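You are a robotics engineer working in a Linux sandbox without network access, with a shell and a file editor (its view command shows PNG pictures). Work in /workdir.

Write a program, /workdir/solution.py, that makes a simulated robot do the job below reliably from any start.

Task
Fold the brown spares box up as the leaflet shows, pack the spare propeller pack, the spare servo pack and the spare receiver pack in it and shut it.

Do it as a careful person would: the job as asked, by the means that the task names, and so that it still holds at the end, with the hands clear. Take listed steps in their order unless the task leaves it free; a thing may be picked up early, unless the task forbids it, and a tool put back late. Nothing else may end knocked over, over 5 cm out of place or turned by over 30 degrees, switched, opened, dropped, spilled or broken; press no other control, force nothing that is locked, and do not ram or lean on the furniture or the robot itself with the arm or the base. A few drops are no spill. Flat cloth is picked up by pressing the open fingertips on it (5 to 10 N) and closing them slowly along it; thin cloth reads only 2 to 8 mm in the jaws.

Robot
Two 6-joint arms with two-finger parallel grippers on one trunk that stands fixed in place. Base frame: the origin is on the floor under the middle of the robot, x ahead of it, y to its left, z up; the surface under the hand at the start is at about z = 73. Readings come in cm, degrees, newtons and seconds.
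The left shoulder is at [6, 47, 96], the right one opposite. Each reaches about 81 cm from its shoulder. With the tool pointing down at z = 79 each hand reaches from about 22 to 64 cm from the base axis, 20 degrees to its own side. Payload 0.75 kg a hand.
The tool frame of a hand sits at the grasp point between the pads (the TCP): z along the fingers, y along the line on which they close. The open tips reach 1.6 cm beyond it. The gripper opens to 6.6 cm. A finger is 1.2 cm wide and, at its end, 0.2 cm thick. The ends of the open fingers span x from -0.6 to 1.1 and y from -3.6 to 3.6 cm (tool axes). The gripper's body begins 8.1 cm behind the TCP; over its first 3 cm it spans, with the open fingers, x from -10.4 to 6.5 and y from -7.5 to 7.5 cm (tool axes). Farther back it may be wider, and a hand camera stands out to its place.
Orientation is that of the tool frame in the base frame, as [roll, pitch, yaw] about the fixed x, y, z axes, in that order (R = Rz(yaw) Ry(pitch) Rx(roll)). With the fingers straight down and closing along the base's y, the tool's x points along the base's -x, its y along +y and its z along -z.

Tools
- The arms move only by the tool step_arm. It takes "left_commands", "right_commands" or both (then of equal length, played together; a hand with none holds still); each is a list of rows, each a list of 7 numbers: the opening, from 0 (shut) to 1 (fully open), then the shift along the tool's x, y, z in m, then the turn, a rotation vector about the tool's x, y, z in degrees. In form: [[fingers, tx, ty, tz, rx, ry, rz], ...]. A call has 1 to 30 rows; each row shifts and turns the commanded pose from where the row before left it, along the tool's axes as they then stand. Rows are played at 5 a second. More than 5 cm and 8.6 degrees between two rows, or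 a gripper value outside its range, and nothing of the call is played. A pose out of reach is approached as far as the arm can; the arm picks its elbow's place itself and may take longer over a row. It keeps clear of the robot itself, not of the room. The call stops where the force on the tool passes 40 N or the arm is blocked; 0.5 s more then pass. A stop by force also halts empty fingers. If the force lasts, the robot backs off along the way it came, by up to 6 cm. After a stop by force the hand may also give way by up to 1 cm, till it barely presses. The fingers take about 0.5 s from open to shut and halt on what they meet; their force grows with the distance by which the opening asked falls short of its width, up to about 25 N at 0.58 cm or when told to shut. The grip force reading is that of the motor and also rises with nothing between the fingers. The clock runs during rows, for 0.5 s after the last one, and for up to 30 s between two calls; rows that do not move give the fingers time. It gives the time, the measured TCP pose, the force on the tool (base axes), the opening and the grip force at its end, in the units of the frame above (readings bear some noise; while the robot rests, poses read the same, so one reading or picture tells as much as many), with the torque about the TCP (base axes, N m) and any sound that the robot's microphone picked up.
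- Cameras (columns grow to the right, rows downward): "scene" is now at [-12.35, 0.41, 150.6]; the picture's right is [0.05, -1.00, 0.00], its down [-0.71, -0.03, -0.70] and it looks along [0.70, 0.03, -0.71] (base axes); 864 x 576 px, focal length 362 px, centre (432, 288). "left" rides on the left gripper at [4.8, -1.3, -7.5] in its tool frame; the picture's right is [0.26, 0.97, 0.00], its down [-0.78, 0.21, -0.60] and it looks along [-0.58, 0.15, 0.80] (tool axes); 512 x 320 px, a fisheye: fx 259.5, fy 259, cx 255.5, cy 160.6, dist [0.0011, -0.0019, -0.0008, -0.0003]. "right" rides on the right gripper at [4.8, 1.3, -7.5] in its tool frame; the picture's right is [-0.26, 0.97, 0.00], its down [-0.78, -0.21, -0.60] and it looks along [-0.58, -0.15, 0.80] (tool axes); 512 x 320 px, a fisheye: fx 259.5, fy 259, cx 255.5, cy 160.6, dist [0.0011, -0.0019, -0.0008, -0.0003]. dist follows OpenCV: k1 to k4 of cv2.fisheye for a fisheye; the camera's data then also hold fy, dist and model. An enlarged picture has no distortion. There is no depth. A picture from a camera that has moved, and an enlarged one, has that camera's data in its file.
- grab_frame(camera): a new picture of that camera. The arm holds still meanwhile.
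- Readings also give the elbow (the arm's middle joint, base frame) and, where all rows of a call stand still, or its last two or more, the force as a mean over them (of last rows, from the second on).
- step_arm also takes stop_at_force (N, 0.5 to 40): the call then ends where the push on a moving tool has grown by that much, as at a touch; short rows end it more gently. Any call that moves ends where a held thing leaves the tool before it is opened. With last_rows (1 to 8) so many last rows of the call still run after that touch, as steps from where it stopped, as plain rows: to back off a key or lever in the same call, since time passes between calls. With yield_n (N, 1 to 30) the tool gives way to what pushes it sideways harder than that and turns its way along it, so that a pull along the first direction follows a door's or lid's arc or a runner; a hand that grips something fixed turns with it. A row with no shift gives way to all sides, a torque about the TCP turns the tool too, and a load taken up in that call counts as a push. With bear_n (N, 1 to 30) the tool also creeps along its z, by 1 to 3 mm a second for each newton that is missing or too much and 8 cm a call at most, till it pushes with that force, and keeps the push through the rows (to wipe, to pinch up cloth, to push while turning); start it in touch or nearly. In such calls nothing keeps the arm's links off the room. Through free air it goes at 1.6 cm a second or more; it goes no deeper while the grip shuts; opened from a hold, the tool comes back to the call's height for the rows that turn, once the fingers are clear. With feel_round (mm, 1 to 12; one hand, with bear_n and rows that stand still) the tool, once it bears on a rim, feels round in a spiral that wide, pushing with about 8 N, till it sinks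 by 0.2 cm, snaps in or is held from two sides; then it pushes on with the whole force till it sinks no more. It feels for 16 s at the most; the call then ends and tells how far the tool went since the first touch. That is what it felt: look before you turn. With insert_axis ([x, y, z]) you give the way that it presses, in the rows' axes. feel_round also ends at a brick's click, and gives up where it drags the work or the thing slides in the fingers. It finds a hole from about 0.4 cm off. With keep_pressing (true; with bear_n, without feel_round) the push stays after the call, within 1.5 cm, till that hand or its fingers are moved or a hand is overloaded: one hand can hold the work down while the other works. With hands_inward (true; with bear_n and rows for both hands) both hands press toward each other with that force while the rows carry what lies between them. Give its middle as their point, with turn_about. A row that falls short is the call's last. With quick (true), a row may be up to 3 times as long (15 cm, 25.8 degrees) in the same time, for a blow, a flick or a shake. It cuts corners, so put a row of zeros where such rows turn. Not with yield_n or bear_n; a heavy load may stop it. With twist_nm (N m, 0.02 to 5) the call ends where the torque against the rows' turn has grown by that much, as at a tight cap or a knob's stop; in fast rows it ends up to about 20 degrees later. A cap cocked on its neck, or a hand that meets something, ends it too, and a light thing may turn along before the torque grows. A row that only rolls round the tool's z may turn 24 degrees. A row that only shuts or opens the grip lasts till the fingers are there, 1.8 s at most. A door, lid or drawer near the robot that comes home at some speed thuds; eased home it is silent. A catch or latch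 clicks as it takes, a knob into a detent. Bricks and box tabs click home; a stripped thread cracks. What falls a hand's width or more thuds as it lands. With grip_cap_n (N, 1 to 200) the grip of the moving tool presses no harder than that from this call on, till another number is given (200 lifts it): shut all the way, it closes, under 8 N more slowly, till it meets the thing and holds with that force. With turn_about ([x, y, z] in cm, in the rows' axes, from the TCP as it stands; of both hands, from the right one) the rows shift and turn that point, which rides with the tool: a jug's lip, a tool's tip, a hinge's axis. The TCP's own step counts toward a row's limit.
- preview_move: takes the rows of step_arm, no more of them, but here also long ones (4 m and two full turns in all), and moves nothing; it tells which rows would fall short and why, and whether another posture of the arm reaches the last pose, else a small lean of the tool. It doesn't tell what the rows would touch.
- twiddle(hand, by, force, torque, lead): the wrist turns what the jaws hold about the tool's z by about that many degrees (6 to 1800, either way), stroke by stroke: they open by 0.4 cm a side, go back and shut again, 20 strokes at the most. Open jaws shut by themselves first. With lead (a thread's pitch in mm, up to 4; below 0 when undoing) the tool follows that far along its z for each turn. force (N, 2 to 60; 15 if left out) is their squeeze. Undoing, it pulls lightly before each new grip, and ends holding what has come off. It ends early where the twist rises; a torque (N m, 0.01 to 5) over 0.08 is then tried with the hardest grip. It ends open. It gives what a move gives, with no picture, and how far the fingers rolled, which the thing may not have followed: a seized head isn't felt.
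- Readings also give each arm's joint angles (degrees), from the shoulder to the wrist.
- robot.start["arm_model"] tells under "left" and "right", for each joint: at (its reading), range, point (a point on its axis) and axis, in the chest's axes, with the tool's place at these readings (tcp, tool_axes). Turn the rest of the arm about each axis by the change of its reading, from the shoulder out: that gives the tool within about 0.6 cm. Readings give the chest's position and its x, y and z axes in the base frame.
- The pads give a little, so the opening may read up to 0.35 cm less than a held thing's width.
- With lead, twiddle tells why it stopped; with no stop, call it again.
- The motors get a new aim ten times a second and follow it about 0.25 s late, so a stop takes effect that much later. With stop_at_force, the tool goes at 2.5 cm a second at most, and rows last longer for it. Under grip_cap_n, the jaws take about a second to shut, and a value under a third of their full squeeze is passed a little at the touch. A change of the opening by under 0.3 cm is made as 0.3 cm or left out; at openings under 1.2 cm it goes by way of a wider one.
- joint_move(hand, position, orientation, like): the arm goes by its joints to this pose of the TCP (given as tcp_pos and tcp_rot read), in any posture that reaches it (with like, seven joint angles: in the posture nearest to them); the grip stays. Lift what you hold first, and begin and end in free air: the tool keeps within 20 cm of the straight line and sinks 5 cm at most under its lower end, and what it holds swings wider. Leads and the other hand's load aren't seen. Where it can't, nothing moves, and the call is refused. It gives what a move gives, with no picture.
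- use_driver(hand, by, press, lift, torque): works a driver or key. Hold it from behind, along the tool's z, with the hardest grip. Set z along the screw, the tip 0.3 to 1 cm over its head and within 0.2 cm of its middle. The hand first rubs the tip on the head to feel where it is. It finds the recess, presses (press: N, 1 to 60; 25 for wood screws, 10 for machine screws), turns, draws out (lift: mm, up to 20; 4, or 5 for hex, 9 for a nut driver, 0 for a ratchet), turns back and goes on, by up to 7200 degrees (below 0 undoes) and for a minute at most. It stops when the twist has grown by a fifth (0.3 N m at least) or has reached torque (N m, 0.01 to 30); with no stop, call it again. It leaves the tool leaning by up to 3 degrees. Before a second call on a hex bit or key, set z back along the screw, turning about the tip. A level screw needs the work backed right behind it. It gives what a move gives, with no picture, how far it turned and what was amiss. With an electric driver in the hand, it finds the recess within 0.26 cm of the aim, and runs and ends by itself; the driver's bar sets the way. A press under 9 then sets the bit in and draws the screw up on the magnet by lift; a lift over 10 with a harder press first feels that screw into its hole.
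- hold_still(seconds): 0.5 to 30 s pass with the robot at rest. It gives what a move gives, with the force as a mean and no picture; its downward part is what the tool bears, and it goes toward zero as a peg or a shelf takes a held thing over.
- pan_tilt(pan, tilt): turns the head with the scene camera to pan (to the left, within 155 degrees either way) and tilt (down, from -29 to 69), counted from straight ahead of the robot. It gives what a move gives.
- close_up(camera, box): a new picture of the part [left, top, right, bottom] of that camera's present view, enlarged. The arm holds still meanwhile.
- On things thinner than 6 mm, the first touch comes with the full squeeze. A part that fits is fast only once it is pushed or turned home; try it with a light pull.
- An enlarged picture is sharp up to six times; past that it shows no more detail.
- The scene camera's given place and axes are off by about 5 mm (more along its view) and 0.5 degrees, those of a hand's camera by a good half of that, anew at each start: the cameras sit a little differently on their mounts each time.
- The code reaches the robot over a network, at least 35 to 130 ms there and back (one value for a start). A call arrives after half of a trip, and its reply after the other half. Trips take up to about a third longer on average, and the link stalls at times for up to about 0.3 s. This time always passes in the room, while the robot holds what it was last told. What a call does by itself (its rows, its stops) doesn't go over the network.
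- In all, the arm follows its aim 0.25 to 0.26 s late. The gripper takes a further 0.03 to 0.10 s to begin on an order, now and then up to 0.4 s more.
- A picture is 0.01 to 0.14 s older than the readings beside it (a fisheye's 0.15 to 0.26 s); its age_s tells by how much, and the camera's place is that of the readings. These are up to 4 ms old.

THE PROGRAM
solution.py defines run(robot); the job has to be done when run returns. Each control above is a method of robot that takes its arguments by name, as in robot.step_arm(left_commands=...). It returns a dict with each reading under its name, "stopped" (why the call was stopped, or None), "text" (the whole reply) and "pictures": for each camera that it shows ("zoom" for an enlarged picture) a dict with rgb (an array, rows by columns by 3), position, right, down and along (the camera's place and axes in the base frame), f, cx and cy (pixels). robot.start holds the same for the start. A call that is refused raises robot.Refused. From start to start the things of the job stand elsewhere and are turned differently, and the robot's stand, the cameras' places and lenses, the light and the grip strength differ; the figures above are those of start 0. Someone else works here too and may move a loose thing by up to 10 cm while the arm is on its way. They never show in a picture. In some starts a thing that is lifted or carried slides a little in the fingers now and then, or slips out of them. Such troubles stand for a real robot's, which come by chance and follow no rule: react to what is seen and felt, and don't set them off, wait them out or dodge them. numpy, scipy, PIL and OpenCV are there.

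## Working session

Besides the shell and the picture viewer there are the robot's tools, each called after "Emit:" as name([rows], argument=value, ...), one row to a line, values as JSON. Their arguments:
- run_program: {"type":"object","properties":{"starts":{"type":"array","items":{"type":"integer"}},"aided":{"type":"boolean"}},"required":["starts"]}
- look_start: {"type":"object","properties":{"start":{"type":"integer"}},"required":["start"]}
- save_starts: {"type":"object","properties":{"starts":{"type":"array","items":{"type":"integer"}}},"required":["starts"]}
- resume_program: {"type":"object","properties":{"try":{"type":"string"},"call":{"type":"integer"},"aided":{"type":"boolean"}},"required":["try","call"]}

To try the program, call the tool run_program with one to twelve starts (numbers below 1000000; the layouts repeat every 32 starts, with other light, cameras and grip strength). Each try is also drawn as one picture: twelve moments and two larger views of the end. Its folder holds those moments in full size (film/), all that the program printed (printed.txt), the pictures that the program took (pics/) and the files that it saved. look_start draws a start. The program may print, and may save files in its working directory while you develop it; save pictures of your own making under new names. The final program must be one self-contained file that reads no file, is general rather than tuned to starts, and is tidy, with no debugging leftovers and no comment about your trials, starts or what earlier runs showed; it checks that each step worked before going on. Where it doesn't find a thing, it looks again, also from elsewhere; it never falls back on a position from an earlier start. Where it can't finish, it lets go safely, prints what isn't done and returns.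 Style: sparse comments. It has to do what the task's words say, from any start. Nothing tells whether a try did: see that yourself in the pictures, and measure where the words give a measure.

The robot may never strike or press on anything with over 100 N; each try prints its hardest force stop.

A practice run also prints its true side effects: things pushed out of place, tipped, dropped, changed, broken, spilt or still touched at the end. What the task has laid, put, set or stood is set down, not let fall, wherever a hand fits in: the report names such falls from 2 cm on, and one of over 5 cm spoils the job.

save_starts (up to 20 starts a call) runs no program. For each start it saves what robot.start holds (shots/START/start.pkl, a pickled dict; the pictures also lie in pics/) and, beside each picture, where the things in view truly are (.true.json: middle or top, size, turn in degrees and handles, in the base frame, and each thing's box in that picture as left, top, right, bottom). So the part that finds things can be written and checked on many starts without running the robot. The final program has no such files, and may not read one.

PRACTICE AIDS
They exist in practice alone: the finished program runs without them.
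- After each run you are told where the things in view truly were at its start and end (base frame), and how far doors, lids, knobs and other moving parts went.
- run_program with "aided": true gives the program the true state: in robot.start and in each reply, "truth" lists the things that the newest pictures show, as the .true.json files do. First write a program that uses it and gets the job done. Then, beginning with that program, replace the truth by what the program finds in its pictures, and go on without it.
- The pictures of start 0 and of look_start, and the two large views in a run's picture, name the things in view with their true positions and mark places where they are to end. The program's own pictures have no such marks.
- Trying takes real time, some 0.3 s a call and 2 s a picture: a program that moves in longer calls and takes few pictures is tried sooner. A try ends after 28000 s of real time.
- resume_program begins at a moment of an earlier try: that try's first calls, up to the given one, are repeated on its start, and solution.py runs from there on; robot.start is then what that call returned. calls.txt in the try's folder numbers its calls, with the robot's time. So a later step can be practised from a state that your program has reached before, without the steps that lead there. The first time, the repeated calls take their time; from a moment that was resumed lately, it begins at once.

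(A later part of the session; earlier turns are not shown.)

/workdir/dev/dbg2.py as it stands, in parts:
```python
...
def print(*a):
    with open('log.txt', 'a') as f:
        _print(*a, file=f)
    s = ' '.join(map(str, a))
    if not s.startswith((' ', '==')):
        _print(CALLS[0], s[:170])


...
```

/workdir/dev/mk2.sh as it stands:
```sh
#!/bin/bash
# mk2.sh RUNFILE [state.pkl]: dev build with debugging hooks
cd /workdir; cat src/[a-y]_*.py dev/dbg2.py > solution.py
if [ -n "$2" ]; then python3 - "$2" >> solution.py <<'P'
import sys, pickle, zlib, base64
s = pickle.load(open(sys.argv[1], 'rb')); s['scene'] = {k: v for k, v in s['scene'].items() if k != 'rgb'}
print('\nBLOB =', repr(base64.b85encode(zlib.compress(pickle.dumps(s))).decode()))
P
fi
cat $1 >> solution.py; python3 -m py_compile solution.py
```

View /workdir/runs/099_start184/film.png

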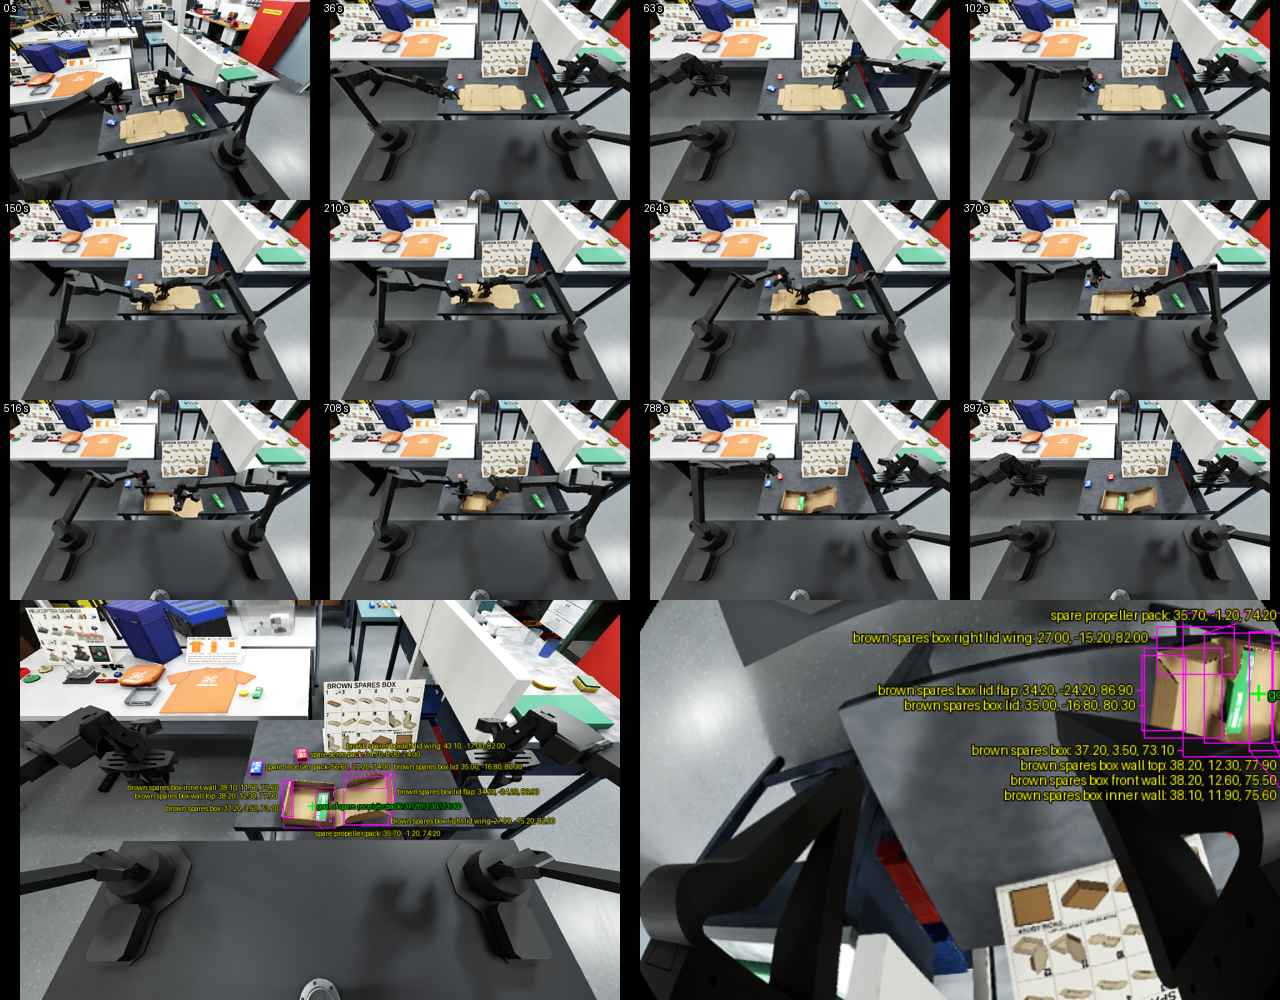

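```bash
cd /workdir; cat src/f_fold.py src/y_run.py src/z_main.py
```

```text
PIN = 21
ROLLED = [dict(front=48., top=angle, inner=angle + 3) for angle in np.arange(10., 70, 5)] + [dict(front=90., top=78., inner=101.)]
FAR_SIDE, BACK_PLACE, WING_PLACE, LID_PLACE = np.array([(37, 2.5, 180), (36.5, 2, 180), (38, 3, 180), (37, 3.5, 172)])


def side_place(job, s):
    table = job.table
    return np.array([max(43.5, table.near + 15.4), np.clip((table.left + table.right) / 2 + 9, 3, 6), 180]) if s > 0 else FAR_SIDE


def drag(job, goal, slack=1.5):
    """Slides the blank under two fingertips."""
    rig, box = job.rig, job.box
    A, B = rig.hands
    spots = {A: (0, -4), B: (0, 20)}

    def spot(h, pose):
        return np.array([*pose[:2], TABLE]) + rz(np.radians(pose[2])) @ [*spots[h], 0]

    def stance(h, pose, z):
        """A finger that pushes away from its shoulder trails, or it would jam."""
        G, outward = rz(np.radians(pose[2])), unit((spot(h, box.pose) - h.chain.s) * [1, 1, 0])
        trail = outward * np.clip((spot(h, goal) - spot(h, box.pose)) @ outward / 8, 0, .25)
        return within_reach(h, spot(h, pose) + z * UP, tool(G[:, 1] * h.side * tan(20) - trail - UP, -h.side * G[:, 0]))
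    for more in (0, 0, .7, 1.5):
        if apart(box.pose, goal) < slack + more:
            return
        job.approach(*((h, stance(h, box.pose, 11)) for h in (B, A)))
        ways = {h: spot(h, goal) - spot(h, box.pose) for h in (A, B)}
        rig.move(*[[dict(stance(h, box.pose, 1.5), grip=0), dict(stance(h, box.pose, .3), speed=3), dict(force=-4 * UP, rows=3), dict(rows=1)] for h in (A, B)])
        longest, paths = max(map(np.linalg.norm, ways.values())), []
        for h, way in ways.items():
            down, z = 5 + 6 * (np.linalg.norm(way) / longest) ** 2, h.at[2] - TABLE
            paths.append([dict(stance(h, box.pose, z), force=-down * UP, rows=3)] +
                         [dict(stance(h, box.pose + (goal - box.pose) * share, z), force=down * (min(.55, .2 * k + .2) * way / max(1, np.linalg.norm(way)) - UP))
                          for k, share in enumerate(np.linspace(0, 1, int(longest) + 4)[1:])] + [dict(rows=2)])
        rig.move(*paths)
        note(job, 'drag', (A.at - A.tip) * 10, A.felt, (B.at - B.tip) * 10, B.felt)
        rig.move(*[[dict(force=NONE), within_reach(h, h.tip + 4 * UP, h.R), dict(within_reach(h, h.tip + 11 * UP, h.R), grip=1)] for h in (A, B)])
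        box.pose = goal
        job.look()
    if apart(box.pose, goal) > slack + 2:
        raise Stuck('the blank does not slide')


def pin_station(box, y, x=0):
    P, ex, ey = box.frame()
    return dict(tip=P(x, y, 10), R=tool(-ey * .9 - UP, ex))


def pin(job, y, force, x=0):
    """Hand B holds the blank down with its fingertips."""
    P, B = job.box.frame()[0], job.rig.B
    job.rig.go(B, [dict(tip=P(x, y, 1.7), grip=1), dict(tip=P(x, y, .4), speed=3), dict(force=-5 * UP), dict(rows=1)])
    job.rig.go(B, [dict(tip=B.at, force=-force * UP)])


def unpin(job):
    return [dict(force=NONE), dict(tip=job.rig.B.tip + 7 * UP + 2 * job.box.frame()[2]), dict(tip=job.rig.B.tip + 11 * UP + 5 * job.box.frame()[2], grip=1)]


class Side:
    """The outer finger of hand A at one of the two sides; x counts outward."""
    WIDTH, PUSH = 4.75, 16

    def __init__(self, job, s):
        self.job, self.rig, self.s, self.floor = job, job.rig, s, 0

    def at(self, x, z, y=-4.5, **more):
        (P, ex, ey), s = self.job.box.frame(), self.s
        R = tool(-s * ex * tan(12) + ey * tan(12 if s > 0 else 20) - UP, ex - s * ey * tan(15))
        return dict(tip=P(s * x, y, z), R=R, finger=s, **more)

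    def push(self, inward, up):
        return -inward * self.s * self.job.box.frame()[1] + up * UP

    def where(self):
        P, ex, _ = self.job.box.frame()
        p = self.rig.A.finger(self.s) - P(0, 0)
        return self.s * p @ ex, p[2]

    def bear(self):
        """Keeps up the pin's push, which changes as its arm is drawn aside."""
        B = self.rig.B
        return [dict(force=B.force - np.clip(.7 * (25 - B.felt[2]), -3, 3) * UP)]

    def lift(self):
        """Breaks the crease: pushed square against the cut edge, the pad lifts it by friction. Tells how far it rose."""
        rig, at, push, A = self.rig, functools.partial(self.at, y=-3.7), self.push, self.rig.A
        ey = self.job.box.frame()[2]
        level = wanted = push(self.PUSH, 0) + 1.5 * ey
        rig.move([dict(grip=1), at(14.4, 1.5), at(14.4, .1, speed=3), dict(force=-6 * UP), dict(rows=2)])
        self.floor = self.where()[1]
        rig.move([at(13.2, self.floor, force=push(3, -6), speed=3), dict(force=level - 6 * UP, rows=4), dict(rows=1)],
                 [dict(rows=3), dict(force=push(-.65 * self.PUSH, -PIN - 3 + 3 * self.s), rows=4)])
        rig.move([dict(tip=A.at, force=level - 2 * UP, rows=3), dict(rows=1)], self.bear())
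        edge, start, angle, extra = self.where()[0], A.at, 0, 2 + self.s
        note(self.job, 'edge', self.floor, self.where(), A.pressure(self.s), rig.B.felt)
        log = []
        for _ in range(12):
            aim = angle + 4
            sn, cs = sincos(aim)
            up = (min(7, aim / 2) - self.PUSH * sn) / cs + extra
            rig.move([dict(tip=start + push(self.WIDTH * (1 - cs), self.WIDTH * sn), force=level + up * UP, rows=3), dict(rows=1)], self.bear())
            x, z = self.where()
            risen = np.degrees(np.arcsin(np.clip((z - self.floor) / self.WIDTH, 0, 1)))
            log.append(f'{risen:.0f}:' + fmt([A.pressure(self.s) @ push(1, 0), A.pressure(self.s) @ ey, A.pressure(self.s)[2], rig.B.pressure()[2]]).replace(' ', ','))
            if edge - x > self.WIDTH * (1 - sincos(risen)[1]) + 1.8:
                break
            angle = risen
            if angle > 18:
                break
            level = level + .6 * (wanted - A.pressure(self.s)) * [1, 1, 0]
            extra += np.clip(.25 * (aim - angle), -1, .8)
        note(self.job, 'lift', *log, edge - x, extra, (rig.B.at - rig.B.tip) * 10, peek=A)
        rig.move([dict(force=NONE), at(14.4, 2.6, speed=5), at(14.4, 10)], [dict(force=-PIN * UP, rows=2)])
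        return angle

    def swept(self, a):
        sn, cs = sincos(a)
        z = np.interp(a, [15, 45, 75], [0, 2, 3.2]) if a < 78 else 3.3 * sn
        x = self.WIDTH * cs - (self.WIDTH * sn - z) * tan(12) if a < 78 else 3.3 * cs
        force = self.push(np.interp(a, [15, 45, 75, 135], [13, 10, 8, 7]), np.interp(a, [15, 25, 45, 75, 135], [0, 6, 2, -1, -9]))
        return self.at(8.9 + x, self.floor + z, grip=np.interp(a, [60, 90], [1, .6]), force=force + (1 + self.s) * self.job.box.frame()[2], speed=3)

    def sweep(self, start, depth):
        """Turns the side far over, as it springs back, and presses it that much deeper than it first goes."""
        rig, at, A = self.rig, self.at, self.rig.A
        ey = self.job.box.frame()[2]
        if start < 45:
            rig.move([at(14.3, 1.5, grip=1), at(14.3, .1, speed=3), dict(force=-5 * UP), dict(rows=1)])
            self.floor = self.where()[1]
            rig.move([at(13, self.floor, speed=3), dict(force=self.push(12, -4))], [dict(rows=2), dict(force=self.push(-10, -PIN) - (1 + self.s) * ey)])
        else:
            rig.move([at(12, 10, grip=1), at(12, 3, speed=6)])
        for angles in ((15, 22, 30), (45, 60), (75, 90, 105), (120, 133))[2 * (start >= 45):]:
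            rig.move([self.swept(a) for a in angles] + [dict(rows=1)], [dict(force=self.push(-5, -15))] if angles[0] > 60 else [])
            note(self.job, ' ', angles[-1], self.where(), A.pressure(self.s), rig.B.pressure(), rig.B.felt)
        rig.move([dict(rows=4)])
        z = self.where()[1]
        log = []
        for _ in range(15 if z > 1.5 else 0):
            rig.move([dict(force=A.force - 1.3 * UP, tip=A.tip + self.push(.04, -.05)), dict(rows=1)])
            log.append(z - self.where()[1])
            if z - self.where()[1] > depth or A.felt[2] > 28:
                break
        note(self.job, 'pressed', z, self.where(), len(log), log[-3:], A.felt, peek=A)
        rig.move([dict(self.swept(120), force=self.push(3, 0)), dict(self.swept(100), force=NONE), at(10.5, 4, speed=4, grip=.8), at(11, 12, grip=1)],
                 [dict(force=-15 * UP)])


def fold_side(job, s):
    rig, box, side = job.rig, job.box, Side(job, s)
    name, ears = ('side', s), [('front ear', s), ('back ear', s)]
    if box.angles[name] > 84:
        return
    drag(job, side_place(job, s))
    job.approach((rig.A, side.at(14.4, 10)), (rig.B, pin_station(box, -.7, s)))
    if box.angles[name] < 12:
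        pin(job, -.7, PIN, s)
        risen = side.lift()
        rig.move([], unpin(job))
        job.look(rig.A, scans=[span(name, 0, 24)])
        if risen < 16.5 and box.angles[name] < 5:
            raise Stuck('the side stays flat')
    depth = .5 + .05 * s
    for _ in range(3):
        pin(job, 1.5, PIN, -s)
        side.sweep(box.angles[name], depth)
        rig.move([], unpin(job))
        box.angles.update(dict.fromkeys(ears, -25))
        job.look(rig.A, scans=[span(name, 0, 108)] + [span(ear, -45, 15) for ear in ears])
        if not 20 < box.angles[name] < 84:
            break
        depth += .03 * (87 - box.angles[name]) * (box.angles[name] > 70)
    if box.angles[name] < 84:
        raise Stuck('the side does not stand')


def twist_ear(job, h, name, s):
    """Grips an ear from above, turns it right back onto its side, and lets it spring out to square."""
    rig, box, ear = job.rig, job.box, (name, s)
    P, ex, ey = box.frame()
    end, reach = (-1, 4.5) if name == 'front ear' else (1, 4.2)

    def pose(a, back=0, **more):
        up = spin(-s * ey, 91) @ ex * s
        flap = spin(end * s * up, a) @ ey * end
        return dict(tip=P(8.65 * s, 8.82 * end, .15) + up * (2.7 + back) + flap * reach, R=tool(-up, np.cross(up, flap) * flip), **more)

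    def stroke():
        """The angles that the wrist's roll allows, from near the ear's own on."""
        angles = np.linspace(box.angles[ear], 160, 21)
        free = np.array([abs(h.joints(w['tip'], w['R'])[5]) < 2.95 for w in map(pose, angles)])
        first = free.argmax()
        return angles[first:][np.minimum.accumulate(free[first:])] if free.any() and angles[first] < angles[0] + 20 else angles[:1]
    strokes = {}
    for flip in (1, -1):
        strokes[flip] = stroke()
    flip = max(strokes, key=lambda flip: 2 * strokes[flip][-1] - strokes[flip][0])
    P, ex, ey = job.approach((h, pose(strokes[flip][0], 8)), scans=[span(ear, -45, 120)])
    angles = stroke()
    if len(angles) < 6:
        raise Stuck(f'the wrist cannot turn the {name}')
    rig.go(h, [pose(angles[0], 4, grip=.7), pose(angles[0], speed=6), dict(grip=0, rows=3), dict(rows=2)])
    if h.gap < .08:
        raise Stuck(f'the {name} is not in the jaws')
    rig.go(h, [pose(a) for a in angles[1:]] + [dict(rows=1)])
    note(job, 'ear', h.gap, h.felt, angles[[0, -1]], peek=h)
    rig.call('hold_still', seconds=3)
    rest = box.angles[ear] = angles[0] + (angles[-1] - angles[0]) / 2 if angles[-1] < 120 else angles[-1] - 70
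    rig.go(h, [pose(a) for a in np.linspace(angles[-1], rest, 6)[1:]] + [dict(grip=.3), dict(rows=2), pose(rest, 4), pose(rest, 8, grip=1)])
    job.look(h, scans=[span(ear, -20, 130)])


def fold_ear(job, h, name, s):
    for _ in range(3):
        if job.box.angles[name, s] > 83:
            return
        twist_ear(job, h, name, s)
    if job.box.angles[name, s] < 80:
        raise Stuck(f'the {name} springs back')


def fold_front_ear(job, s):
    drag(job, FAR_SIDE)
    job.approach((job.rig.B, pin_station(job.box, 11.5)))
    pin(job, 11.5, 15)
    fold_ear(job, job.rig.A, 'front ear', s)
    job.rig.move([], unpin(job))


def lift_front(job):
    """Bends the inner wall's end off the table, so that a finger can get under it."""
    rig, box = job.rig, job.box
    A, B = rig.hands
    P, _, ey = box.frame()
    length, push = 9.5, 13

    def at(y, z, **more):
        return dict(tip=P(0, y, z), R=tool(ey * tan(11) - UP, -ey), finger=1, **more)
    P, _, ey = job.approach((A, at(-20.2, 11)), (B, pin_station(box, 3)))
    pin(job, 3, PIN)
    rig.move([dict(grip=1), at(-20.2, 1.5), at(-20.2, .1, speed=3), dict(force=-6 * UP), dict(rows=2)])
    floor = A.finger(1)[2] - TABLE
    rig.move([at(-18.7, floor, force=4 * ey - 5 * UP, speed=3), dict(force=push * ey - 5 * UP, rows=4), dict(rows=2)],
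             [dict(rows=3), dict(force=-PIN * UP - .3 * push * ey, rows=4)])
    edge = (A.finger(1) - P(0, 0)) @ ey

    def lift(a):
        sn, cs = sincos(a)
        return at(edge + length * (1 - cs), floor + length * sn, force=push * (ey * cs - UP * sn) + min(a / 15, 1) * 5.5 * (UP * cs + ey * sn), speed=4)
    rig.move([lift(a) for a in (0, 5, 10, 15, 20)] + [dict(rows=1)])
    note(job, 'front lift', floor, edge, A.finger(1)[2] - TABLE, A.felt, peek=A)
    rig.move([dict(force=NONE), at(-20.5, 5.5), at(-20.5, 11)], [dict(force=-PIN * UP)])
    rig.move([], unpin(job))
    box.angles.update(top=10, inner=2)
    job.look(A, scans=[span('top', 0, 30)])


def raise_front(job):
    rig, box = job.rig, job.box
    A, B = rig.hands
    P, _, ey = box.frame()

    def at(y, z, lean, gap, fy=0, fz=0, speed=4):
        return dict(tip=P(0, y, z), R=tool(ey * tan(lean) - UP, -ey), finger=1, grip=gap / OPEN, force=fy * ey + fz * UP, speed=speed)

    def held(a, b, push):
        (sa, ca), (sb, cb) = sincos(a), sincos(b)
        return at(-9.15 - 4.7 * ca - 2.8 * cb + .3 * cb, 4.7 * sa + 2.8 * sb - .1, 89 - b, 0, push * sa, push * ca, 6)
    P, _, ey = job.approach((A, at(-20.3, 10, 34, OPEN)), (B, pin_station(box, 5)))
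    pin(job, 5, 11)
    rig.move([dict(grip=1), at(-20.2, 1.3, 34, OPEN, speed=8), at(-20.2, 0, 34, OPEN, 0, -3, 3), dict(rows=1)])
    z = A.finger(1)[2] - TABLE + .15
    rig.move([at(y, z, 34, OPEN, speed=3) for y in (-20.2, -17.4)])
    rig.move([at(-16.8, .6, 34, 5, 4, 3), at(-16, 1.5, 34, 3.5, 4, 3), at(-15.5, 2, 34, 2, 4, 3), dict(rows=1), at(-15.5, 2.2, 34, 0, 3, 3), dict(rows=3)])
    note(job, 'scoop', z, A.gap, A.felt, peek=A)
    if not .08 < A.gap < 1.2:
        raise Stuck('the inner wall is not in the jaws')
    for rows in (((15, 55, 5), (30, 60, 6), (45, 70, 6)), ((60, 78, 6), (72, 88, 5), (82, 100, 4))):
        rig.move([held(*row) for row in rows] + [dict(rows=2)])
    note(job, 'raised', A.gap, A.felt, peek=A)
    rig.move([dict(rows=8), at(-10.5, 6.8, 4, 2, 2), at(-12.9, 6.2, 19, 4), at(-16.7, 5.6, 29, 6, speed=6), at(-20, 11, 35, 6, speed=10)])
    rig.move([], unpin(job))
    box.angles.update(front=45, top=15, inner=3)
    job.look(A, scans=[span('front', 0, 70)])


def fold_front_wall(job):
    if job.box.angles['front'] < 35:
        drag(job, FAR_SIDE, 3)
        lift_front(job)
        raise_front(job)
    if job.box.angles['front'] < 35:
        raise Stuck('the front wall stays down')


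def roll_front(job):
    """Rolls the inner wall over the ears, and pinches it home."""
    rig, box = job.rig, job.box
    A, B = rig.hands
    P, _, ey = box.frame()

    def at(y, z, lean, gap, fy=0, fz=0, speed=4):
        return dict(tip=P(0, y, z), R=tool(ey * tan(lean) - UP, -ey), finger=-1, grip=gap / OPEN, force=fy * ey + fz * UP, speed=speed)
    P, _, ey = job.approach((A, at(-19.2, 12.5, 40, 4)), (B, pin_station(box, 5)))
    pin(job, 5, 11)
    rig.clicks = 0
    rig.move([at(-19.2, 12.5, 40, 4), at(-19.2, 6, 41, 4, speed=10), at(-15.7, 5.8, 41, 4, speed=8)])
    rig.move([at(*row) for row in ((-12.7, 7.05, 41, 4, 3, 1), (-10.2, 7.55, 41, 4, 3, 0), (-8.5, 7.05, 37, 4.2, 3, -2))])
    rig.move([at(*row) for row in ((-7.5, 6, 26, 4.2, 3, -4), (-6.9, 4.7, 15, 4.3, 2, -6), (-6.35, 3.35, 4, 4.1, 2, -7), (-6, 2.2, -1, 3.7, 0, -6),
                                   (-6.2, 1.3, -1, 3.3, 0, -5), (-6.8, 1.1, -1, 2.6, 0, -3), (-7.5, 1.2, -1, 1.9), (-8.2, 1.4, -1, 1.2, 0, 1),
                                   (-8.5, 1.5, -1, 0, 0, 1))] + [dict(rows=2)])
    log = []
    for _ in range(9):
        rig.move([dict(force=NONE), dict(rows=7)])
        doubled = .6 < A.gap < 1.1
        log.append(A.gap)
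        rig.move([dict(force=-28 * UP), dict(rows=4)])
        log.append(A.gap)
        if doubled:
            break
    note(job, 'pinched', log, A.felt, A.at[2] - TABLE, rig.last[A.name + '_gripper_force'])
    rig.move([dict(force=-15 * UP), dict(grip=.2, rows=4), dict(force=NONE, grip=.4), dict(rows=3), dict(tip=A.tip + 10 * UP)], [dict(rows=20)] + unpin(job))
    job.look(A, scans=[ROLLED])


TRIES = 5


def get_bearings(job):
    job.survey()
    job.calibrate()


def both(text, step, name, low, high):
    """A step for the right part and then for the left one."""
    def part(side, sign):
        return text.format(side), lambda job: step(job, sign * int(job.rig.flip[1, 1])), [span((name, s), low, high) for s in (1, -1)]
    return [part('right', 1), part('left', -1)]


def steps(job):
    """In the leaflet's order: what is done, how, and the angles that a failed try may leave."""
    return [('find the box', get_bearings, None),
            ('make room for folding', make_room, []),
            *both('fold up the {} side', fold_side, 'side', 0, 108),
            *both('fold in the {} front ear', fold_front_ear, 'front ear', -45, 130),
            ('fold up the front wall', fold_front_wall, [span('front', 0, 70), span('top', 0, 45)]),
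            ('fold the top and the inner wall over, till the tabs click', fold_inner_wall, [ROLLED]),
            *both('fold in the {} back ear', fold_back_ear, 'back ear', -45, 130),
            ('fold up the back wall', fold_back_wall, [span('back', 0, 60), span('lid', 0, 60)]),
            *both('fold in the {} wing', fold_wing, 'wing', -9, 120),
            ('fold the flap', fold_flap, [span('flap', -9, 90)]),
            *((f'pack the {pack.name} pack', lambda job, pack=pack: stow(job, pack), None) for pack in job.packs),
            ('shut the lid', shut_lid, LID_SCANS)]


def achieve(job, what, step, scans):
    """Tries a step till its checks pass, letting go and looking afresh in between."""
    for count in range(TRIES):
        try:
            if count:
                job.withdraw()
            if count and scans is not None:
                job.look(scans=scans)
            if count and scans:
                clear_away(job)
            step(job)
            return True
        except (Stuck, ValueError) as trouble:
            print(f'{what}: {trouble}')
    return False


def run(robot):
    job = Job(robot)
    left = steps(job)
    while left and achieve(job, *left[0]):
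        left.pop(0)
    if left:
        with contextlib.suppress(Stuck):
            job.withdraw()
        print('Not done:', '; '.join(what for what, *_ in left))
    else:
        print('The box is folded, packed and shut.')
```

```bash
cd /workdir; cat dev/v.py | head -30; python3 - <<'E'
from PIL import Image
fs=['466_zoom','470_left','473_zoom','476_left','484_zoom','487_left']
ims=[Image.open(f'runs/099_start184/pics/{f}.png').convert('RGB') for f in fs]
print([i.size for i in ims])
W=Image.new('RGB',(1500,1400))
for k,i in enumerate(ims):
    i=i.resize((750,int(750*i.size[1]/i.size[0])))
    W.paste(i,((k%2)*750,(k//2)*465))
W.save('/tmp/a.png')
E
```

```text
exec(open('/workdir/dev/lib2.py').read())
ims=[]
for run,calls in ((sys.argv[1],list(map(int,sys.argv[2:]))),):
    for L in looks(run):
        if L['call'] in calls:
            for v in L['views']:
                im=v['picture']['rgb']; ims.append(cv2.resize(im,(640,int(640*im.shape[0]/im.shape[1])),interpolation=cv2.INTER_AREA))
sheet(ims,2)
[(864, 576), (512, 320), (864, 576), (512, 320), (864, 576), (512, 320)]
```

View /tmp/a.png

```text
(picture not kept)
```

```bash
cd /workdir; cat src/a_kin.py; sed -n '/^class Pack/,$p' src/d_see.py; cat dev/go.sh dev/gox.sh; cat dev/x_fault.py | head -60
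```

```text
"""Folds a roll-end tuck-top box from its flat blank, packs three packs in it and shuts it.

A jointed model of the blank is fitted to the pictures before and after each fold. Units: cm, degrees, newtons; joints in radians."""
import contextlib
import functools
import itertools
import re

import cv2
import numpy as np
from scipy.spatial.transform import Rotation as Rot

UPPER, FORE, HAND, BEND = 30.585, 30.0, 19.97, np.radians(11.23)
TOOL = np.array([[0, 0, 1.], [0, 1, 0], [-1, 0, 0]])
LIMITS = np.radians([[-175, 175], [-104, 70], [2, 178], [-175, 175], [-105, 126], [-175, 175]])


def rx(a):
    c, s = np.cos(a), np.sin(a)
    return np.array([[1, 0, 0], [0, c, -s], [0, s, c]])


def ry(a):
    c, s = np.cos(a), np.sin(a)
    return np.array([[c, 0, s], [0, 1, 0], [-s, 0, c]])


def rz(a):
    c, s = np.cos(a), np.sin(a)
    return np.array([[c, -s, 0], [s, c, 0], [0, 0, 1]])


def wrap(a):
    return (a + np.pi) % (2 * np.pi) - np.pi


class Chain:
    """Kinematics of one arm."""

    def __init__(self, shoulder):
        self.s = np.array(shoulder, float)

    def fk(self, q, jac=False):
        A = rz(q[0])
        elbow = self.s + A @ ry(q[1] + BEND) @ [0, 0, UPPER]
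        B = A @ ry(q[1] + q[2] - np.pi / 2)
        wrist = elbow + B[:, 0] * FORE
        C = B @ rx(q[3])
        D = C @ ry(q[4])
        p = wrist + D[:, 0] * HAND
        R = D @ rx(q[5]) @ TOOL
        if not jac:
            return p, R
        axes = np.array([[0, 0, 1], A[:, 1], A[:, 1], B[:, 0], C[:, 1], D[:, 0]])
        pts = np.array([self.s, self.s, elbow, wrist, wrist, wrist])
        return p, R, np.vstack([np.cross(axes, p - pts).T, axes.T])

    def ik(self, p, R, near=None):
        w = p - R[:, 2] * HAND - self.s
        d = np.linalg.norm(w)
        if d > UPPER + FORE - 0.02:
            return None
        q0 = np.arctan2(w[1], w[0])
        up = np.arctan2(w[2], np.hypot(w[0], w[1]))
        a = np.arccos((UPPER ** 2 + d * d - FORE ** 2) / (2 * UPPER * d))
        b = np.arccos((FORE ** 2 + d * d - UPPER ** 2) / (2 * FORE * d))
        q1 = np.pi / 2 - up - a - BEND
        q2 = b - up - q1 + np.pi / 2
        M = (rz(q0) @ ry(b - up)).T @ R @ TOOL.T
        q4 = np.arccos(np.clip(M[0, 0], -1, 1))
        q3, q5 = np.arctan2(M[1, 0], -M[2, 0]), np.arctan2(M[0, 1], M[0, 2])
        q = np.array([q0, q1, q2, q3, q4, q5])
        if near is not None:
            f = np.array([q0, q1, q2, wrap(q3 + np.pi), -q4, wrap(q5 + np.pi)])
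            if np.abs(f - near).sum() < np.abs(q - near).sum():
                return f
        return q
class Pack:
    def __init__(self, name, size, channel, limits=(-62, 62)):
        self.name, self.size, self.channel, self.limits, self.pose = name, np.array(size), channel, limits, None

    def axes(self, pose=None):
        x, y, yaw = self.pose if pose is None else pose
        return np.array([x, y, TABLE]), rz(np.radians(yaw))

    def corners(self, pose=None):
        c, R = self.axes(pose)
        return c + (block((-.5, .5), (-.5, .5), (0, 1)) * self.size) @ R.T

    def colour(self, view):
        r, g, b = cv2.GaussianBlur(view.rgb, (0, 0), .6).transpose(2, 0, 1)
        return (.7 * r - np.maximum(g, b), .85 * g - np.maximum(r, b), .75 * b - np.maximum(r, .75 * g))[self.channel]

    def offset_in(self, view):
        """How far along the tool's x its middle lies from the fingers that hold it, going by its far end."""
        h, top = view.hand, block(np.arange(-self.size[0] - 1, 2, .1), (-1.2, -.6, 0, .6, 1.2), [.6 - self.size[2]])
        colour = view.sample(self.colour(view), view.project(h.at + top @ h.facing.T))
        seen = colour > max(12, np.percentile(colour, 95) / 2)
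        return top[seen, 0].min() + self.size[0] / 2 if seen.any() else 0

    def find(self, view):
        """Fits the pack, or only its top as it shows over a wall, to each patch of its colour."""
        mask = (self.colour(view) > 12) & (view.hidden == 0)
        _, labels, stats, middles = cv2.connectedComponentsWithStats(cv2.dilate(mask.astype(np.uint8), np.ones((5, 5))))
        turns = np.arange(24) * np.pi / 12
        ways, best = np.array([np.cos(turns), np.sin(turns)]), (.25, None)
        for k, part in itertools.product(np.argsort(-stats[1:, 4])[:8] + 1, (slice(None), slice(1, None, 2))):
            centre = view.ground(middles[k], TABLE + .75 * self.size[2])
            if centre is None or not (15 < centre[0] < 80 and self.limits[0] < centre[1] < self.limits[1]):
                continue
            scale = view.f[0] / np.linalg.norm(centre - view.p)
            pixels = np.argwhere(mask & (labels == k))[:, ::-1]
            if not .3 < len(pixels) / scale ** 2 / np.sort(self.size)[1:].prod() < 2:
                continue
            support = (pixels @ ways).max(0)

            def misfit(x, yaw):
                gaps = ((view.project(self.corners(x + [*centre[:2], yaw])[part]) @ ways).max(0) - support) / scale
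                return gaps - np.clip(gaps.mean(), -.25, .15)
            for yaw in sorted(range(0, 180, 15), key=lambda yaw: np.abs(misfit(NONE, yaw)).sum())[:3]:
                x = solve(lambda x: misfit(x, yaw) / .3, NONE, np.array([3, 3, 30.]), 6)
                best = min(best, (np.abs(misfit(x, yaw)).mean(), x + [*centre[:2], yaw]), key=lambda fit: fit[0])
        if best[1] is not None:
            self.pose = best[1]
        return best[1] is not None


class Table:
    """Where the top ends and where the leaflet stands."""

    def __init__(self, view, spots):
        rgb, shown = from_above(view, view.rgb)
        card = from_above(view, view.yellow)[0] > 22
        light, plain = np.log(rgb + 12), shown & (cv2.dilate(card.astype(np.uint8), np.ones((7, 7))) == 0)
        x, y = GRID[:, 0, 0], GRID[0, :, 1]

        def first_step(light, plain, places, known):
            steps = np.ma.array(light[3:] - light[:-3], mask=~(plain[3:] & plain[:-3])[..., None].repeat(3, 2))
            edge = np.linalg.norm(np.ma.median(steps, 1).filled(0), axis=1)
            beyond = (places[1:-2] > known) & (places[1:-2] < known + 25) & (edge > .04)
            return places[1:-2][beyond & (edge > .4 * edge[beyond].max())].min() if beyond.any() else known + 2
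        rows = (x > 30) & (x < 60)
        self.left, self.right = (s * first_step(light[rows].swapaxes(0, 1), plain[rows].T, s * y, (s * spots[:, 1]).max() + 1) for s in (1, -1))
        across = (y < self.left) & (y > self.right)
        self.near = -first_step(light[:, across], plain[:, across], -x, 1 - spots[:, 0].min())
        self.top = (x > self.near)[:, None] & across
        grey = rgb.mean(2)
        white = (grey > .6 * np.median(grey[card]) + .4 * np.median(grey[rows][:, across])) & ~card & shown & self.top & (x > 52)[:, None]
        _, labels, stats, _ = cv2.connectedComponentsWithStats(cv2.morphologyEx(white.astype(np.uint8), cv2.MORPH_OPEN, np.ones((3, 3))))
        self.leaflet = np.isin(labels, 1 + np.flatnonzero(stats[1:, 4] > 120))
#!/bin/bash
# go.sh 'python statement using robot' [state.pkl]
cd /workdir; (cat dev/r2.py; echo; echo "def run(robot):"; echo "    $1") > /tmp/rr.py; dev/mk2.sh /tmp/rr.py $2
#!/bin/bash
# gox.sh EXTRAFILE 'statement' state.pkl
cd /workdir; (cat dev/r2.py $1; echo; echo "def run(robot):"; echo "    $2") > /tmp/rr.py; dev/mk2.sh /tmp/rr.py $3


FAULTS = {}


def once(name, wrong):
    right = globals()[name]

    def step(*a):
        key = (name, *a[1:])
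        if key not in FAULTS:
            FAULTS[key] = 1
            return wrong(right, *a)
        return right(*a)
    globals()[name] = step


def fail(right, job):
    raise Stuck('injected')


once('fold_wing', lambda right, job, s: right(job, s, 135 if s > 0 else 145))
once('fold_flap', lambda right, job: right(job, 75))
once('tuck_flap', fail)
```

```bash
cd /workdir; cat dev/dry2.py; cat dev/r2.py; cat dev/mk2.sh
```

```text
"""python3 dev/dry2.py 'cx,cy,yaw' 'statement' [-v]: dry run; prints the tightest clearances and joint ranges per step"""
exec(open('/workdir/dev/lib2.py').read().replace('[a-d]', '[a-y]'))
from scipy.spatial import cKDTree
_b = {}; exec(open('/workdir/dev/kin.py').read() + open('/workdir/dev/motion.py').read() + open('/workdir/dev/body.py').read(), _b)
verbose = '-v' in sys.argv
start = pickle.load(open('/workdir/shots/1/start.pkl', 'rb'))
class Fake:
    Refused = ZeroDivisionError
    def __getattr__(self, n):
        return lambda **k: dict(start, stopped=None, text='')
fake = Fake(); fake.start = start
job = Job(fake); rig, box = job.rig, job.box; A, B = rig.hands
box.pose = np.array(list(map(float, sys.argv[1].split(','))))
job.table = Table.__new__(Table); job.table.near, job.table.left, job.table.right = 22.5, 52, -36.5; job.table.leaflet = (GRID[..., 0] > 61) & (abs(GRID[..., 1] - 5) < 20)
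def echo(self, reply):
    for h in self.hands:
        h.at, h.gap, h.facing, h.now, h.felt = h.tip, max(.9, h.grip * 6.6), h.R, h.q, NONE
Rig.read = echo; Job.look = lambda *a, **k: None; Job.view_from = lambda *a: None
register = lambda *a: None; adjust = lambda *a: 0; box.found = []
note = fmt = lambda *a, **k: ''
trace, worst = {}, {}
_cmd = Hand.command
def cmd(self, q, force):
    trace.setdefault(self, []).append(q)
    return _cmd(self, q, force)
Hand.command = cmd
def cloud(h, q):
    p, R = h.chain.fk(q); body, fingers = _b['hand_points'](h.grip * 6.6, h.side)
    Bm = rz(q[0]) @ ry(q[1] + q[2] - np.pi / 2)
    return np.vstack([p + body @ R.T, p - R[:, 2] * HAND + _b['_block'](-30, 0, -2.8, 2.8, -2.8, 2.8, 1.5) @ Bm.T]), p + fingers @ R.T
def report(kind):
    T = {h: trace.get(h, [h.q]) for h in rig.hands}; n = max(map(len, T.values()))
    card = cKDTree(points(box.shape(), RIM_PANEL, RIM[:, 0])); m = dict(hands=99, plat=99, low=99, card=99, leaf=99, part=99, q4=99, lim=99)
    for k in sorted(set(list(range(0, n, 3)) + [n - 1])):
        S = [cloud(h, T[h][min(k, len(T[h]) - 1)]) for h in T]
        m['hands'] = min(m['hands'], cKDTree(np.vstack(S[0])).query(np.vstack(S[1])[::3], distance_upper_bound=12)[0].min())
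        for (P, F), h in zip(S, T):
            if h in trace:
                m['plat'] = min(m['plat'], np.hypot(np.maximum(P[:, 0] - 14.3, 0), np.maximum(P[:, 2] - 91.2, 0)).min()); m['low'] = min(m['low'], P[:, 2].min() - 73)
                m['card'] = min(m['card'], card.query((np.vstack([P, F]) if kind == 'j' else P)[::2], distance_upper_bound=12)[0].min())
                D = np.c_[job.table.near + 24.5 - P[:, 0], P[:, 1] - job.table.right + 1, 89.5 - P[:, 2], P[:, 2] - 115]; d = np.linalg.norm(np.maximum(D, 0), axis=1) + np.minimum(D.max(1), 0)
                if d.min() < m['part']: m['part'] = d.min(); where = (k, n, P[d.argmin()].round(), h.tip.round())
                X = np.vstack([P, F]); m['leaf'] = min(m['leaf'], 61 - (X[:, 0] - (X[:, 2] - 73) * .2)[(X[:, 2] < 105) & (abs(X[:, 1]) < 35)].max(initial=0))
    for h in trace:
        Q = np.array(trace[h]); m['lim'] = min(m['lim'], np.degrees(min((Q - LIMITS[:, 0]).min(), (LIMITS[:, 1] - Q).min())))
        if kind == 'm': m['q4'] = min(m['q4'], np.degrees(abs(Q[:, 4]).min()))
    if verbose: print(' ', kind, ''.join('AB'[h is B] for h in trace), ' '.join(f'{k} {v:.1f}' for k, v in m.items() if v < (15 if k in ('q4', 'lim') else 5)))
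    if verbose and m['part'] < 4: print('      ', where)
    for k, v in m.items(): worst[kind + ':' + k] = min(worst.get(kind + ':' + k, 99), v)
    trace.clear()
_move, _jump = Rig.move, Rig.jump
def move(self, *a, **k):
    trace.clear(); _move(self, *a, **k); report('m')
def jump(self, h, *a, **k):
    q = h.q; _jump(self, h, *a, **k); trace.clear(); trace[h] = list(np.linspace(q, h.q, 31)); report('j')
Rig.move, Rig.jump = move, jump
for st in sys.argv[2].split(';'):
    try:
        exec(st.strip())
    except Stuck as e:
        print('STUCK', e)
    if worst: print(st.strip(), '|', ' '.join(f'{k} {v:.1f}' for k, v in worst.items() if v < (15 if k[2:] in ('q4', 'lim') else 4)))
    worst.clear()


def steps_from(job, first, last=99):
    for k, (what, step, creases) in list(enumerate(steps(job)))[first:last + 1]:
        if not achieve(job, what, step, creases):
            print('GAVE UP', what)
            job.withdraw()
            job.zoom(np.vstack(corners(job.box.shape())))
            return
        keep(job, f'{k} {what}')

#!/bin/bash
# mk2.sh RUNFILE [state.pkl]: dev build with debugging hooks
cd /workdir; cat src/[a-y]_*.py dev/dbg2.py > solution.py
if [ -n "$2" ]; then python3 - "$2" >> solution.py <<'P'
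import sys, pickle, zlib, base64
s = pickle.load(open(sys.argv[1], 'rb')); s['scene'] = {k: v for k, v in s['scene'].items() if k != 'rgb'}
print('\nBLOB =', repr(base64.b85encode(zlib.compress(pickle.dumps(s))).decode()))
P
fi
cat $1 >> solution.py; python3 -m py_compile solution.py
```

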